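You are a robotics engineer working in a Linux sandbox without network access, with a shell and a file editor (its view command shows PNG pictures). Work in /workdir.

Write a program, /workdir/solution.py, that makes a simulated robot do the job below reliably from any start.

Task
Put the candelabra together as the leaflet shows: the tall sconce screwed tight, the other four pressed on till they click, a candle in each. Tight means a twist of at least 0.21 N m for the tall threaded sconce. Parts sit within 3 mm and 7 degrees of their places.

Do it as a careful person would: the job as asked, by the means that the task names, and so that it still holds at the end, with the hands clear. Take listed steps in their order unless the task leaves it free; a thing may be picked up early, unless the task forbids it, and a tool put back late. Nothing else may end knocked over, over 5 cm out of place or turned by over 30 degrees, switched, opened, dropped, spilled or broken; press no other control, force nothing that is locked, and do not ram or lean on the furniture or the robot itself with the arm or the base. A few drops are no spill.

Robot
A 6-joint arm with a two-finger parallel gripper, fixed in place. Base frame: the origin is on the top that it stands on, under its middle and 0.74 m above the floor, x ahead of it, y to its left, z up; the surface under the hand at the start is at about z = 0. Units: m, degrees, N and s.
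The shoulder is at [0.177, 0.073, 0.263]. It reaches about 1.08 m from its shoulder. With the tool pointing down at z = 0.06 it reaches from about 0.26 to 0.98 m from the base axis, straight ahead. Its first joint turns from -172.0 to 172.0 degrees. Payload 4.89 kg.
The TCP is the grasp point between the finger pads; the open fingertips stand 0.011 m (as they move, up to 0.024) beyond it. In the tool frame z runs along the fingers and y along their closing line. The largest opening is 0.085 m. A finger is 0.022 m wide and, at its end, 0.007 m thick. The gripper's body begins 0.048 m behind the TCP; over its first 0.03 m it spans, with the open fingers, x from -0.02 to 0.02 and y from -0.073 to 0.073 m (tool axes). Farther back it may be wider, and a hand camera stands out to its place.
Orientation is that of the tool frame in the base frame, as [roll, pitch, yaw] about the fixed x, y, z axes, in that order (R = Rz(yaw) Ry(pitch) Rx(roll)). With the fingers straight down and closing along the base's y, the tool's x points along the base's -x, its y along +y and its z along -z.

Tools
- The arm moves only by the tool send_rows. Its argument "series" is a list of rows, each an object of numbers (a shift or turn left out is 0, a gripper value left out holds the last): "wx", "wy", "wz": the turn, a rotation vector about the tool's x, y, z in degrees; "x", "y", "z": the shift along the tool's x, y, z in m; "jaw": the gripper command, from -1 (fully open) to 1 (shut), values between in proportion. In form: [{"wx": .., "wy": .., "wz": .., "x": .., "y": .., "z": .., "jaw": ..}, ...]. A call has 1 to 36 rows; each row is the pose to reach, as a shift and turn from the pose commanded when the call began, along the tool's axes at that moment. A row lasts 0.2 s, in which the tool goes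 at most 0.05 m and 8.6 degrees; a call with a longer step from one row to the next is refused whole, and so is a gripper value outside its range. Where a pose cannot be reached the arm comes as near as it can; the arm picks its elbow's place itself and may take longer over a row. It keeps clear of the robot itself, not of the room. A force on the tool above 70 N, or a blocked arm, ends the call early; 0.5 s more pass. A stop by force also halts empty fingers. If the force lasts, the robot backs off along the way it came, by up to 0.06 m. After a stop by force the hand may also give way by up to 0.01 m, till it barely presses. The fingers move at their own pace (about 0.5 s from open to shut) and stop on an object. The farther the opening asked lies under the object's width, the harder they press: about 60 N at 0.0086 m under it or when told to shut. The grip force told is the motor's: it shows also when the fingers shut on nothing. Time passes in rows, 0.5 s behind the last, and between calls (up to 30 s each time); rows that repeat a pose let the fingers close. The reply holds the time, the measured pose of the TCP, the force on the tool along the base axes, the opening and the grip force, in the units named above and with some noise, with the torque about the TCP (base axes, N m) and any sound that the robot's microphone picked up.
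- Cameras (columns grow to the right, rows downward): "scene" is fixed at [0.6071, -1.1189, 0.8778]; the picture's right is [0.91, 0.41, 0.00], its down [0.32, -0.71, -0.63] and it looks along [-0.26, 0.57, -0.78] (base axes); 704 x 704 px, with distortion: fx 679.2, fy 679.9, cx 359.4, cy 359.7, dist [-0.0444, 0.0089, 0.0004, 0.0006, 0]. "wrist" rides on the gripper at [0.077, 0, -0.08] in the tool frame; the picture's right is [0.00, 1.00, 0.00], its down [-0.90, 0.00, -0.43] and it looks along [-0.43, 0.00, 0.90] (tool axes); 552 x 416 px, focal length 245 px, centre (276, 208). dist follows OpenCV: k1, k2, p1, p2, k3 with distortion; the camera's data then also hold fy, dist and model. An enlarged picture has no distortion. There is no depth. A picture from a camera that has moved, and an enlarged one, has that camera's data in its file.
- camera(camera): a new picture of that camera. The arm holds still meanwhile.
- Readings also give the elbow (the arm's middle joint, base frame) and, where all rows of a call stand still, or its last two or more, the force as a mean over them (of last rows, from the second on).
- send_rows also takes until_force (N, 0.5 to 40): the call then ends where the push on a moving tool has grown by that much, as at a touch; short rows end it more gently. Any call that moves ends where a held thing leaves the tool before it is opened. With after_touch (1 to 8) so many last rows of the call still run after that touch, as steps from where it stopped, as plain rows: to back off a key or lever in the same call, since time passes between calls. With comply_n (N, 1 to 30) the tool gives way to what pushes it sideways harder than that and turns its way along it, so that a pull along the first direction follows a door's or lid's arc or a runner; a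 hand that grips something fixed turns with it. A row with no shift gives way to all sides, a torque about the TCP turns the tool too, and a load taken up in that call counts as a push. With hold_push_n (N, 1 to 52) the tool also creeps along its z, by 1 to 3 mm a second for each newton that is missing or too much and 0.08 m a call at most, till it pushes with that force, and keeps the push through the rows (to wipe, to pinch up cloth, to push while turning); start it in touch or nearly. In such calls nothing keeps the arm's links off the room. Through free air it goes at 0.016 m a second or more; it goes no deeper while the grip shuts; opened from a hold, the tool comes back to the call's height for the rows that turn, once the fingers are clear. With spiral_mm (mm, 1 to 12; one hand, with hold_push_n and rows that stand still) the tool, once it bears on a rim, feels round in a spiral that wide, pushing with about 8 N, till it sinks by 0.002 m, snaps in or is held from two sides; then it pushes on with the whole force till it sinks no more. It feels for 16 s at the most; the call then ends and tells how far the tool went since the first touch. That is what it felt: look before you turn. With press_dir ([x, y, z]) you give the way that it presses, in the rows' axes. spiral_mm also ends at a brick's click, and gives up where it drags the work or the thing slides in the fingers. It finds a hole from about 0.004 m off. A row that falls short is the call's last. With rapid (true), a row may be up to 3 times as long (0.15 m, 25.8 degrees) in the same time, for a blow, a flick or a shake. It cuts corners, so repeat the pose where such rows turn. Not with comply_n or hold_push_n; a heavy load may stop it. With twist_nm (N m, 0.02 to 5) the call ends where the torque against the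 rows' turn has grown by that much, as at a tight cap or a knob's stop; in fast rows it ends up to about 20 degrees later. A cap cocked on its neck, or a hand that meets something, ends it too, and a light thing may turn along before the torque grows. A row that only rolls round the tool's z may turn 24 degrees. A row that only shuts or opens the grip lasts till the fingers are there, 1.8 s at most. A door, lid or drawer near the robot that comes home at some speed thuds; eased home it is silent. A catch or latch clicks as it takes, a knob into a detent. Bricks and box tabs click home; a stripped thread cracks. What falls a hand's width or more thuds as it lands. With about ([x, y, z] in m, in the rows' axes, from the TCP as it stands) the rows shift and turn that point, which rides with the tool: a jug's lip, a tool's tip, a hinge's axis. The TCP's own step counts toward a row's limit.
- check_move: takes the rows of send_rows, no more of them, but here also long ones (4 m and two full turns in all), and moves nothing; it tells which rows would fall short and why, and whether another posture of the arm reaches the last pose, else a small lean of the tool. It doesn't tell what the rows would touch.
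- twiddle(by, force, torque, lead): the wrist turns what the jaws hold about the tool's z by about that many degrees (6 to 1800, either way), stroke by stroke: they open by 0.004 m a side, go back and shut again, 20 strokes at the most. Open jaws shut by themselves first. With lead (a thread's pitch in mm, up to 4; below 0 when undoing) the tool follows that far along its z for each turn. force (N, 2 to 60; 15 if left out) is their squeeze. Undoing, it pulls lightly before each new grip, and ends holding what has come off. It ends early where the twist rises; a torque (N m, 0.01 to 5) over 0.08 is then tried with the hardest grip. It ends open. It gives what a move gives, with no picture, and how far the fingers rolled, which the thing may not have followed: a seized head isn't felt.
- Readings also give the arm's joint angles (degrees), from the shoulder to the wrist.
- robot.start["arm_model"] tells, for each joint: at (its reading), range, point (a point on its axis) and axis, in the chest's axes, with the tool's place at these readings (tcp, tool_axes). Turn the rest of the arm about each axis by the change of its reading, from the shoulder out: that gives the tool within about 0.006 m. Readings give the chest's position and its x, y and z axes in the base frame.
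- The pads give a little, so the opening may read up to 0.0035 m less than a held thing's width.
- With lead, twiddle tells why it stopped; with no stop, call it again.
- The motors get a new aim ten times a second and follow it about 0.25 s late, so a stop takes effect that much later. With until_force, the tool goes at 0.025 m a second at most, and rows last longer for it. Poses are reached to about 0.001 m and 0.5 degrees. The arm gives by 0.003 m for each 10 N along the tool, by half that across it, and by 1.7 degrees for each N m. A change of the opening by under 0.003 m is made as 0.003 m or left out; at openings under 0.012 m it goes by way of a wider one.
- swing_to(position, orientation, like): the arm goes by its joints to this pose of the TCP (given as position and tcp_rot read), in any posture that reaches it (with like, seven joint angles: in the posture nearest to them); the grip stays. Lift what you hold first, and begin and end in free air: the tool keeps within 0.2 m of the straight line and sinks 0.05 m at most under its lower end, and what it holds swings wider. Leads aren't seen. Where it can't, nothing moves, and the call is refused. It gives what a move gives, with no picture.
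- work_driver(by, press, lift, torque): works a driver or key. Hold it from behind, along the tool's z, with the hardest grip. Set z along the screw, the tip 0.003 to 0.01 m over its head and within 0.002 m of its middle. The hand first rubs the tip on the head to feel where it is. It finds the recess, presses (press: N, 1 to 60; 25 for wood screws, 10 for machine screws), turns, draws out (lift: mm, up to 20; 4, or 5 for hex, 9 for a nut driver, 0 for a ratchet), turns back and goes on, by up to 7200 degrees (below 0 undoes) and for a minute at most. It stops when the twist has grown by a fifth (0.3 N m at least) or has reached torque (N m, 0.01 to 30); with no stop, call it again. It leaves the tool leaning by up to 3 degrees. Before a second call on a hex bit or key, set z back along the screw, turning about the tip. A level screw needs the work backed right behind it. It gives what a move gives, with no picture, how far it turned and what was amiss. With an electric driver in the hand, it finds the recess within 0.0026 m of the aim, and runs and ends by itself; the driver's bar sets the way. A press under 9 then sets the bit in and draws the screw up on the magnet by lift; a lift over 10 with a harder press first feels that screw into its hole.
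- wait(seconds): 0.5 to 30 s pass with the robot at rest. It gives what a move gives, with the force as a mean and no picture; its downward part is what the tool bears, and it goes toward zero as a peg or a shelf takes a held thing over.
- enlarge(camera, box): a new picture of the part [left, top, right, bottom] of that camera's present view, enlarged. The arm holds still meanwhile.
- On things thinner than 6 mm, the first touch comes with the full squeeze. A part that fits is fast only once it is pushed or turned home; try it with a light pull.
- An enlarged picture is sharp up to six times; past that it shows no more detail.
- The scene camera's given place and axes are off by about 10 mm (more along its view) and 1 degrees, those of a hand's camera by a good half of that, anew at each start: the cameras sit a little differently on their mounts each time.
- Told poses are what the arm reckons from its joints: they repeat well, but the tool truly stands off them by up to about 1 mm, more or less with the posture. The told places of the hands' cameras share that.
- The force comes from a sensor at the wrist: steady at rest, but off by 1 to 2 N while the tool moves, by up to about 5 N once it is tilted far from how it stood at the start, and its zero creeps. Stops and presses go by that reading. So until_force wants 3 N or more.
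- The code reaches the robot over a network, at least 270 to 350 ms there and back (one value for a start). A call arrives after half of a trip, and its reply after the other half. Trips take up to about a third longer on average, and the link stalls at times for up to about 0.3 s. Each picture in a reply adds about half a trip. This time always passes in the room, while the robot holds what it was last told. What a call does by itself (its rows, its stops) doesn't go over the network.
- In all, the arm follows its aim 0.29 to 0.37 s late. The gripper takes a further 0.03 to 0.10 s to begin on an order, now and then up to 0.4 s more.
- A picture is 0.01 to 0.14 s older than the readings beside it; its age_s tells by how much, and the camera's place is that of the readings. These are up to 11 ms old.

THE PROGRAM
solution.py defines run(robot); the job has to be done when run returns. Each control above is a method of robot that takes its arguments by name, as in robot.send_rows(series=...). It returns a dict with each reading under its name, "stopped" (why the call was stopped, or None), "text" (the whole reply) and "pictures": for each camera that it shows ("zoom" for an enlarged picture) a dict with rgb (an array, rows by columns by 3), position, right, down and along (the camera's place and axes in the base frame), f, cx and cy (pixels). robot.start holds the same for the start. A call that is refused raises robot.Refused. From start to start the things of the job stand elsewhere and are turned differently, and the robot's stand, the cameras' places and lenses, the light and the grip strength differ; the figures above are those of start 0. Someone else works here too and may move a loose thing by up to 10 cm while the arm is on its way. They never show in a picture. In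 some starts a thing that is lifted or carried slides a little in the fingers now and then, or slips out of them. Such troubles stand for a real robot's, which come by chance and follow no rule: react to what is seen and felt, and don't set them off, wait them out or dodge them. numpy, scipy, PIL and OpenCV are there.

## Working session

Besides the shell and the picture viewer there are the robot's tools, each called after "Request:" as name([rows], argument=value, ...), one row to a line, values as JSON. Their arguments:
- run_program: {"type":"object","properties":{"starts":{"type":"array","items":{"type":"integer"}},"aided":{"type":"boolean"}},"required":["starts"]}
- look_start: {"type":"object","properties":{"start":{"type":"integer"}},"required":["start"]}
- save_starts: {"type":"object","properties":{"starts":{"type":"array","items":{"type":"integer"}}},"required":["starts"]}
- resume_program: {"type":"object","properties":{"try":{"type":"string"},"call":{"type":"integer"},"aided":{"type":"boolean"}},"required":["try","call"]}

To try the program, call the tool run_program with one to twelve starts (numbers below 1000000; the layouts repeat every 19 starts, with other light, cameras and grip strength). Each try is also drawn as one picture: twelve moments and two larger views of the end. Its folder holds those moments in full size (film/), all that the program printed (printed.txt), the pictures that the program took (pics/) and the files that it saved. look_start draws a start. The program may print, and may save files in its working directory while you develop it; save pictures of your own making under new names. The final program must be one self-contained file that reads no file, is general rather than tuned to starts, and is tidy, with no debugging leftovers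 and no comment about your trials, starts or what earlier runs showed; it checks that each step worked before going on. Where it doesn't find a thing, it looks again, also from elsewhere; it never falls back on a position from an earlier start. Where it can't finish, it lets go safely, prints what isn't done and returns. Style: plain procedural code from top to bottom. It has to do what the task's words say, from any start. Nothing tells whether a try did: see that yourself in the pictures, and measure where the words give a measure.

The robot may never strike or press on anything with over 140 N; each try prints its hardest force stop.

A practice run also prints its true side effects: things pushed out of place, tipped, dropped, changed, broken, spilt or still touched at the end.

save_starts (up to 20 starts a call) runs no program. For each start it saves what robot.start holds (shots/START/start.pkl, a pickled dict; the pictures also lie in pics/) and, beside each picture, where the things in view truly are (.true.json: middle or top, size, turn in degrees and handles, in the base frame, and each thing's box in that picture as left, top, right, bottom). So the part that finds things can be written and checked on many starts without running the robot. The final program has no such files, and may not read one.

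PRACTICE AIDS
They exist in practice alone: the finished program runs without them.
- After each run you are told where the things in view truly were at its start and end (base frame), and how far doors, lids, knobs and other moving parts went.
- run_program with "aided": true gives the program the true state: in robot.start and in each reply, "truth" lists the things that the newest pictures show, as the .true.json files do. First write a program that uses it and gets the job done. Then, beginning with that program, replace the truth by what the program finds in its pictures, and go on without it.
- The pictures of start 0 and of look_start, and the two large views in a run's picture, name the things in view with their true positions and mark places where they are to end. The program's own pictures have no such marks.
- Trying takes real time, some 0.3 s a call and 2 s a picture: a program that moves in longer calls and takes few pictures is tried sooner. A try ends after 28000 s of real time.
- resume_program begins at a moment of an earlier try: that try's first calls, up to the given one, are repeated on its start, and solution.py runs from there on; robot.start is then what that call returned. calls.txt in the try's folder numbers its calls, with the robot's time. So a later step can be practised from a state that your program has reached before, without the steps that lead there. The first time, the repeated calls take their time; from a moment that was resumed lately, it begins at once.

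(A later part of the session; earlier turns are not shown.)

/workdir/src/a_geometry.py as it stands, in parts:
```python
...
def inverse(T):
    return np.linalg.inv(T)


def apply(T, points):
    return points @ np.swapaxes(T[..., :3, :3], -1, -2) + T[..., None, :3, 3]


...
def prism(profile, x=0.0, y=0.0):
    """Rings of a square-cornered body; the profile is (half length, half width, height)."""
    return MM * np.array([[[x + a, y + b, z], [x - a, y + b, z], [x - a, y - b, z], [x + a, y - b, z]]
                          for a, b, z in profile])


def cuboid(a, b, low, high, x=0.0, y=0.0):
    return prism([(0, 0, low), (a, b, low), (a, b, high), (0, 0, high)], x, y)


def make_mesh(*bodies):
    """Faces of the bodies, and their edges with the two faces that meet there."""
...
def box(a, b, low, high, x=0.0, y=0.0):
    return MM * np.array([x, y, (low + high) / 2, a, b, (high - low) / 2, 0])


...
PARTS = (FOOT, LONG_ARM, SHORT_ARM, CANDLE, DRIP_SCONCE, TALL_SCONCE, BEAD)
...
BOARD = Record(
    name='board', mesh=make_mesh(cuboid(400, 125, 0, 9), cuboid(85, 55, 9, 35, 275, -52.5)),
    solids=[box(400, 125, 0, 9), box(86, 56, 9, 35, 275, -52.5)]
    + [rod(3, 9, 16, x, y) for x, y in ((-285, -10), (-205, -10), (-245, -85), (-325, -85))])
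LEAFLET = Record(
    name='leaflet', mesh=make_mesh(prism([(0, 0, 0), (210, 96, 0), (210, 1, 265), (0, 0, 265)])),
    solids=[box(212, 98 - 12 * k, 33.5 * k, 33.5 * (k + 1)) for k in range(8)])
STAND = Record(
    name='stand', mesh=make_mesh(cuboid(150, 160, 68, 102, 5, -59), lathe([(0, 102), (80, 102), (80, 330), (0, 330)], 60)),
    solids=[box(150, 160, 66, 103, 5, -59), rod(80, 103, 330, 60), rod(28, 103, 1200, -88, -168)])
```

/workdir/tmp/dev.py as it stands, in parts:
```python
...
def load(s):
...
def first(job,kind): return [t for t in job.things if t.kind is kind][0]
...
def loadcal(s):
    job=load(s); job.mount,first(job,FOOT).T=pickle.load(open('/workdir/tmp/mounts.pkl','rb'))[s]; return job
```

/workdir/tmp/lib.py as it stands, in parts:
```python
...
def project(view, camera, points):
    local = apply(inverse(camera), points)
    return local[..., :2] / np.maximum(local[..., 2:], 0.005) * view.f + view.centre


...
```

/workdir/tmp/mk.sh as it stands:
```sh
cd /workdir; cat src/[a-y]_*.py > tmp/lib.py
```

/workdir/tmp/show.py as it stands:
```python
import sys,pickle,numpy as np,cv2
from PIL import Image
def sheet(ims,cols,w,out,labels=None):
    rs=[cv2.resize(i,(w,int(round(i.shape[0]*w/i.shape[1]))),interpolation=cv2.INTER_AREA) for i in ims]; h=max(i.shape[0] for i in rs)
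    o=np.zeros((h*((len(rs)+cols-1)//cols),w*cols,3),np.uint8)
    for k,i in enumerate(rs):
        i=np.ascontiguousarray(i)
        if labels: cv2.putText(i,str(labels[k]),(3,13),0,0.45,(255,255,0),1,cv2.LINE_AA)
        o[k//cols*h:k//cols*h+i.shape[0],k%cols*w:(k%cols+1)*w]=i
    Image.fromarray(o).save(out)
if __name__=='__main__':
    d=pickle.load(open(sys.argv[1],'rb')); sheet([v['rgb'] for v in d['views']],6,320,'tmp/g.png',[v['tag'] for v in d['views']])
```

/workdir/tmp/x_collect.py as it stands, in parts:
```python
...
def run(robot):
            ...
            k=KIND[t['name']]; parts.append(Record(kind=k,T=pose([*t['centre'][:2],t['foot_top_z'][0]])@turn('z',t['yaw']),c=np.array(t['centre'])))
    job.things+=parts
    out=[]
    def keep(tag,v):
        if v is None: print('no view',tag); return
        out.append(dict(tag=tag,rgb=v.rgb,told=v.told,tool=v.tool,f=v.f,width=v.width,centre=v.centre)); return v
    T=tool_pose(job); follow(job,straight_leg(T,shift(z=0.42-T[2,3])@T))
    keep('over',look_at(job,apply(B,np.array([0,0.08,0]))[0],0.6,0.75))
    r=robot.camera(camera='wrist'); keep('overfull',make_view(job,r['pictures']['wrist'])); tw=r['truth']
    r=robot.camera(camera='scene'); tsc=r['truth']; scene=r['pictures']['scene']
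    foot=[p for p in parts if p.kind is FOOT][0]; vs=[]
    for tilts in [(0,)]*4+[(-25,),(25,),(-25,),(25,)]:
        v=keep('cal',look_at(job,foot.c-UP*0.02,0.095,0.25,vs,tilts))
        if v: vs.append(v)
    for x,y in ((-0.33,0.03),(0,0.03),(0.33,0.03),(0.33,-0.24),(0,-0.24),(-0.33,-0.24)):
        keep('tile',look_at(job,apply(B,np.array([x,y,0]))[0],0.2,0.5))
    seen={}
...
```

View /workdir/tmp/g.png

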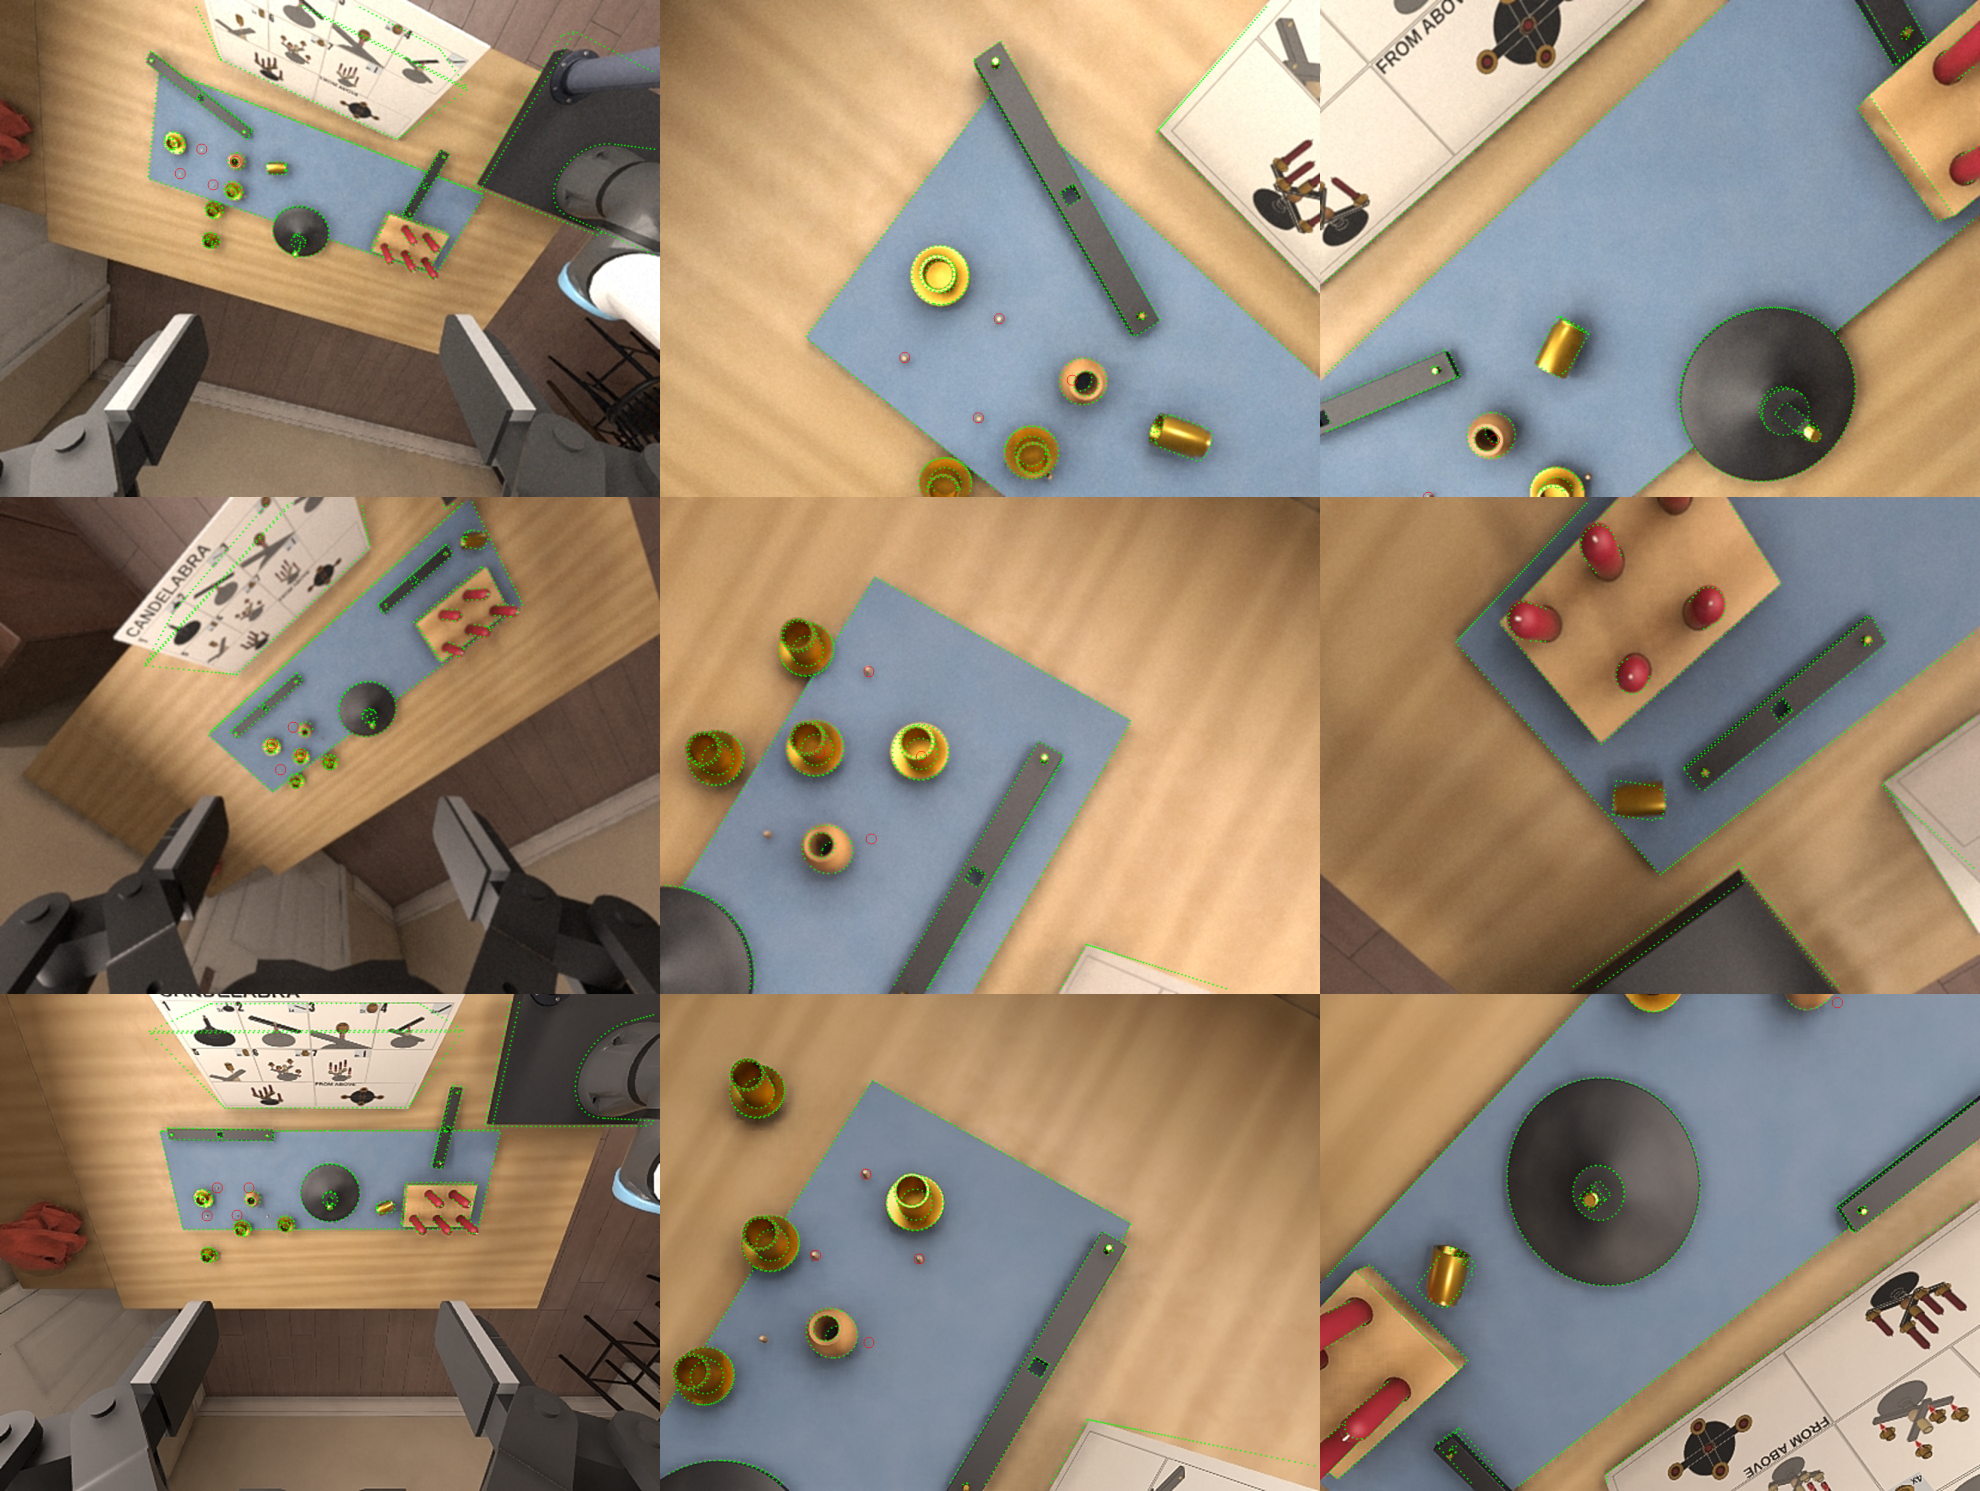

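```bash
cd /workdir && python - <<'E'
p='src/a_geometry.py'; s=open(p).read()
s=s.replace("((-285, -10), (-205, -10), (-245, -85), (-325, -85))","((-285, -10), (-165, -85), (-245, -85), (-325, -85))")
a=s.index("LEAFLET = Record("); b=s.index("STAND = Record(")
s=s[:a]+'''LEAFLET = Record(
    name='leaflet', colour='paper', rests=(0,),
    mesh=make_mesh(np.concatenate([prism([(0, 0, 0), (210, 1, 0)], 0, -95), prism([(210, 1, 265), (0, 0, 265)], 0, 38)])),
    solids=[box(212, 98 - 8.4 * k, 33.5 * k, 33.5 * (k + 1), 0, 8.4 * k) for k in range(8)])
'''+s[b:]
open(p,'w').write(s)
E
sh tmp/mk.sh; cat > tmp/t6.py <<'E'
from dev import *
def sil(job,v,t):
    cam=v.told@job.mount; m=np.zeros(v.rgb.shape[:2],np.uint8)
    if (apply(inverse(cam)@t.T,t.kind.mesh.corners)[:,2]<0.01).all(): return m
    for q in project(v,cam,apply(t.T,t.kind.mesh.quads.reshape(-1,3))).reshape(-1,4,2):
        cv2.fillConvexPoly(m,np.int32(np.clip(q,-3000,3000)*8),1,8,3)
    return m
S={}
rng=np.random.default_rng(0); K=np.ones((7,7),np.uint8)
for s in range(19):
    job=loadcal(s); B=first(job,BOARD)
    for v in job.views:
        if v.tag in('overfull','over'): continue
        ms=[sil(job,v,t) for t in job.things]; hand=sil(job,v,v.hand)
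        rack=sil(job,v,Record(kind=Record(mesh=make_mesh(cuboid(85, 55, 9, 35, 275, -52.5))),T=B.T))
        table=sil(job,v,Record(kind=Record(mesh=make_mesh(cuboid(480, 250, -1, 0, 0, -80))),T=B.T))
        allm=np.max([m for m,t in zip(ms,job.things) if t is not B]+[hand],0)
        def add(n,m):
            px=v.smooth[m>0]
            if len(px): S.setdefault((s,n),[]).append(px[rng.integers(len(px),size=min(len(px)//20+1,150))])
        for m,t in zip(ms,job.things):
            if t.kind in PARTS:
                oth=np.max([x for x,u in zip(ms,job.things) if u is not B and u is not t]+[hand],0)
                add(t.kind.colour,cv2.erode(m,K)&(1-oth))
            if t.kind is LEAFLET: add('paper',cv2.erode(m,K))
        bm=ms[[t is B for t in job.things].index(True)]
        add('felt',cv2.erode(bm&(1-allm)&(1-rack),K)); add('rack',cv2.erode(rack&(1-allm),K)); 
        if any(t.kind is LEAFLET for t in job.things) or v.tag!='tile': add('wood',cv2.erode(table&(1-bm)&(1-allm),K))
S={k:np.concatenate(v) for k,v in S.items()}; pickle.dump(S,open('tmp/cols.pkl','wb'))
for s in range(19): print(s,*[f'{n}{np.median(S[s,n],0).round()}' for n in ('felt','wood','rack','oak','brass','iron','wax','paper') if (s,n) in S])
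E
python tmp/t6.py; python -c "import matplotlib; print(matplotlib.__version__)"
```

```text
no leaflet truth 0
no leaflet truth 2
no leaflet truth 3
no leaflet truth 4
0 felt[126. 145. 162.] wood[190. 156. 106.] rack[191. 150.  99.] oak[144. 101.  61.] brass[141.  95.  20.] iron[82. 79. 75.] wax[123.  41.  41.]
1 felt[133. 152. 170.] wood[203. 163. 115.] rack[207. 160. 106.] oak[194. 137.  83.] brass[155. 103.  26.] iron[85. 80. 76.] wax[135.  46.  44.] paper[253. 240. 217.]
2 felt[116. 133. 148.] wood[173. 142. 103.] rack[181. 141.  94.] oak[129.  89.  53.] brass[141.  94.  20.] iron[68. 65. 63.] wax[127.  42.  43.]
3 felt[110. 129. 147.] wood[153. 129.  95.] rack[164. 131.  88.] oak[117.  82.  50.] brass[126.  89.  27.] iron[62. 60. 58.] wax[115.  38.  39.]
4 felt[123. 137. 149.] wood[186. 148. 105.] rack[190. 145.  98.] oak[156. 102.  58.] brass[141.  93.  22.] iron[73. 67. 65.] wax[128.  41.  41.]
5 felt[130. 144. 160.] wood[196. 156. 107.] rack[189. 143.  94.] oak[141.  96.  57.] brass[131.  83.  15.] iron[80. 74. 70.] wax[135.  43.  43.] paper[198. 179. 159.]
6 felt[121. 143. 158.] wood[177. 150. 104.] rack[179. 146.  96.] oak[174. 128.  75.] brass[135.  91.  18.] iron[74. 74. 69.] wax[121.  41.  41.] paper[185. 179. 160.]
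7 felt[116. 136. 158.] wood[176. 146. 104.] rack[175. 137.  94.] oak[133.  94.  59.] brass[140.  94.  27.] iron[76. 75. 74.] wax[136.  46.  48.] paper[209. 201. 189.]
8 felt[121. 141. 163.] wood[191. 159. 118.] rack[185. 146. 100.] oak[129.  91.  57.] brass[151. 101.  28.] iron[78. 76. 75.] wax[138.  48.  49.] paper[237. 225. 211.]
9 felt[124. 137. 153.] wood[183. 143. 101.] rack[181. 135.  89.] oak[137.  90.  53.] brass[142.  89.  20.] iron[81. 75. 71.] wax[130.  41.  42.] paper[198. 175. 157.]
10 felt[100. 114. 127.] wood[157. 126.  87.] rack[155. 118.  75.] oak[126.  85.  48.] brass[115.  76.  21.] iron[61. 58. 54.] wax[114.  36.  36.] paper[169. 155. 137.]
11 felt[111. 129. 144.] wood[172. 140.  98.] rack[172. 135.  88.] oak[148. 104.  59.] brass[130.  85.  18.] iron[72. 69. 65.] wax[115.  39.  38.] paper[175. 163. 145.]
12 felt[119. 132. 148.] wood[180. 142. 101.] rack[166. 124.  82.] oak[153. 102.  59.] brass[126.  83.  23.] iron[75. 68. 65.] wax[124.  39.  39.] paper[208. 188. 169.]
13 felt[118. 133. 150.] wood[180. 143. 101.] rack[189. 145.  99.] oak[170. 118.  71.] brass[151.  98.  27.] iron[61. 56. 54.] wax[150.  49.  52.] paper[216. 198. 183.]
14 felt[114. 133. 154.] wood[175. 144. 106.] rack[175. 137.  94.] oak[138.  98.  60.] brass[134.  89.  21.] iron[73. 71. 70.] wax[122.  40.  43.] paper[185. 173. 163.]
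15 felt[117. 131. 143.] wood[181. 145. 101.] rack[185. 142.  93.] oak[159. 109.  61.] brass[139.  91.  20.] iron[70. 65. 62.] wax[141.  46.  47.] paper[200. 183. 165.]
16 felt[125. 143. 162.] wood[186. 152. 107.] rack[183. 143.  97.] oak[179. 127.  75.] brass[138.  98.  29.] iron[76. 72. 70.] wax[130.  42.  44.] paper[221. 209. 192.]
17 felt[116. 129. 146.] wood[181. 142.  99.] rack[173. 129.  84.] oak[130.  84.  47.] brass[148.  93.  23.] iron[74. 68. 64.] wax[131.  40.  41.] paper[197. 177. 158.]
18 felt[123. 142. 163.] wood[185. 152. 109.] oak[103.  73.  44.] brass[133.  88.  16.] iron[75. 72. 69.] paper[218. 211. 199.]Traceback (most recent call last):
  File "<string>", line 1, in <module>
    import matplotlib; print(matplotlib.__version__)
    ^^^^^^^^^^^^^^^^^
ModuleNotFoundError: No module named 'matplotlib'
```

```bash
cd /workdir && cat > tmp/t7.py <<'E'
from dev import *
S=pickle.load(open('tmp/cols.pkl','rb'))
names=('felt','wood','rack','oak','brass','iron','wax','paper'); cols=[(80,120,255),(200,200,200),(120,255,120),(255,120,0),(255,255,0),(255,0,255),(255,0,0),(0,255,255)]
ims=[]
for mode in (0,1):
    im=np.zeros((900,950,3),np.uint8)
    for n,c in zip(names,cols):
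        P=np.concatenate([S[s,n]/np.median(S[s,'felt'],0)*[120,136,153] for s in range(19) if (s,n) in S]); P=P[np.random.default_rng(0).integers(len(P),size=6000)]
        L=np.log(P+4); u=L[:,0]-L[:,1]; v=L[:,1]-L[:,2]
        x=(u+0.3)*600 if mode==0 else P.max(1)*3.4; y=800-v*450
        for a,b in zip(x,y):
            if 0<=a<950 and 0<=b<900: im[int(b),int(a)]=c
        print(n,'u',np.percentile(u,[1,5,50,95,99]),'v',np.percentile(v,[1,5,50,95,99]),'max',np.percentile(P.max(1),[1,5,50,95,99]))
    for k in np.arange(-0.2,1.8,0.2): cv2.putText(im,'%.1f'%k,(0,int(800-k*450)),0,0.4,(255,255,255))
    for k in np.arange(-0.2,1.3,0.2): cv2.putText(im,'%.1f'%k if mode==0 else str(int((k+0.3)*600/3.4)),(int((k+0.3)*600),895),0,0.4,(255,255,255))
    ims.append(im)
sheet(ims,2,950,'tmp/g.png')
E
python tmp/t7.py | head -8
```

```text
felt u [-0.14 -0.14 -0.12 -0.06  0.23] v [-0.17 -0.15 -0.12 -0.07  0.37] max [ 66.09  98.25 154.06 178.2  201.42]
wood u [-0.13  0.07  0.21  0.25  0.26] v [-0.13  0.08  0.34  0.4   0.42] max [ 88.46 125.2  180.88 214.65 227.84]
rack u [0.21 0.23 0.26 0.31 0.34] v [0.27 0.32 0.39 0.45 0.48] max [ 74.37 116.53 182.96 228.87 241.8 ]
oak u [0.22 0.26 0.35 0.49 0.63] v [0.17 0.3  0.49 0.68 0.87] max [ 28.14  40.73 142.89 229.81 244.13]
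brass u [-0.02  0.03  0.37  0.68  0.82] v [0.17 0.36 1.25 2.42 2.91] max [ 55.57  72.61 140.25 253.41 267.08]
iron u [-0.05  0.03  0.05  0.1   0.23] v [-0.1  -0.02  0.03  0.07  0.4 ] max [ 21.25  34.18  73.66 119.29 135.79]
wax u [0.24 0.28 1.03 1.26 1.3 ] v [-0.2  -0.17  0.03  0.44  0.5 ] max [ 55.04  72.44 129.46 194.75 213.49]
paper u [0.   0.05 0.08 0.12 0.55] v [0.03 0.07 0.09 0.13 0.51] max [ 41.44  97.1  203.12 241.28 252.58]
```

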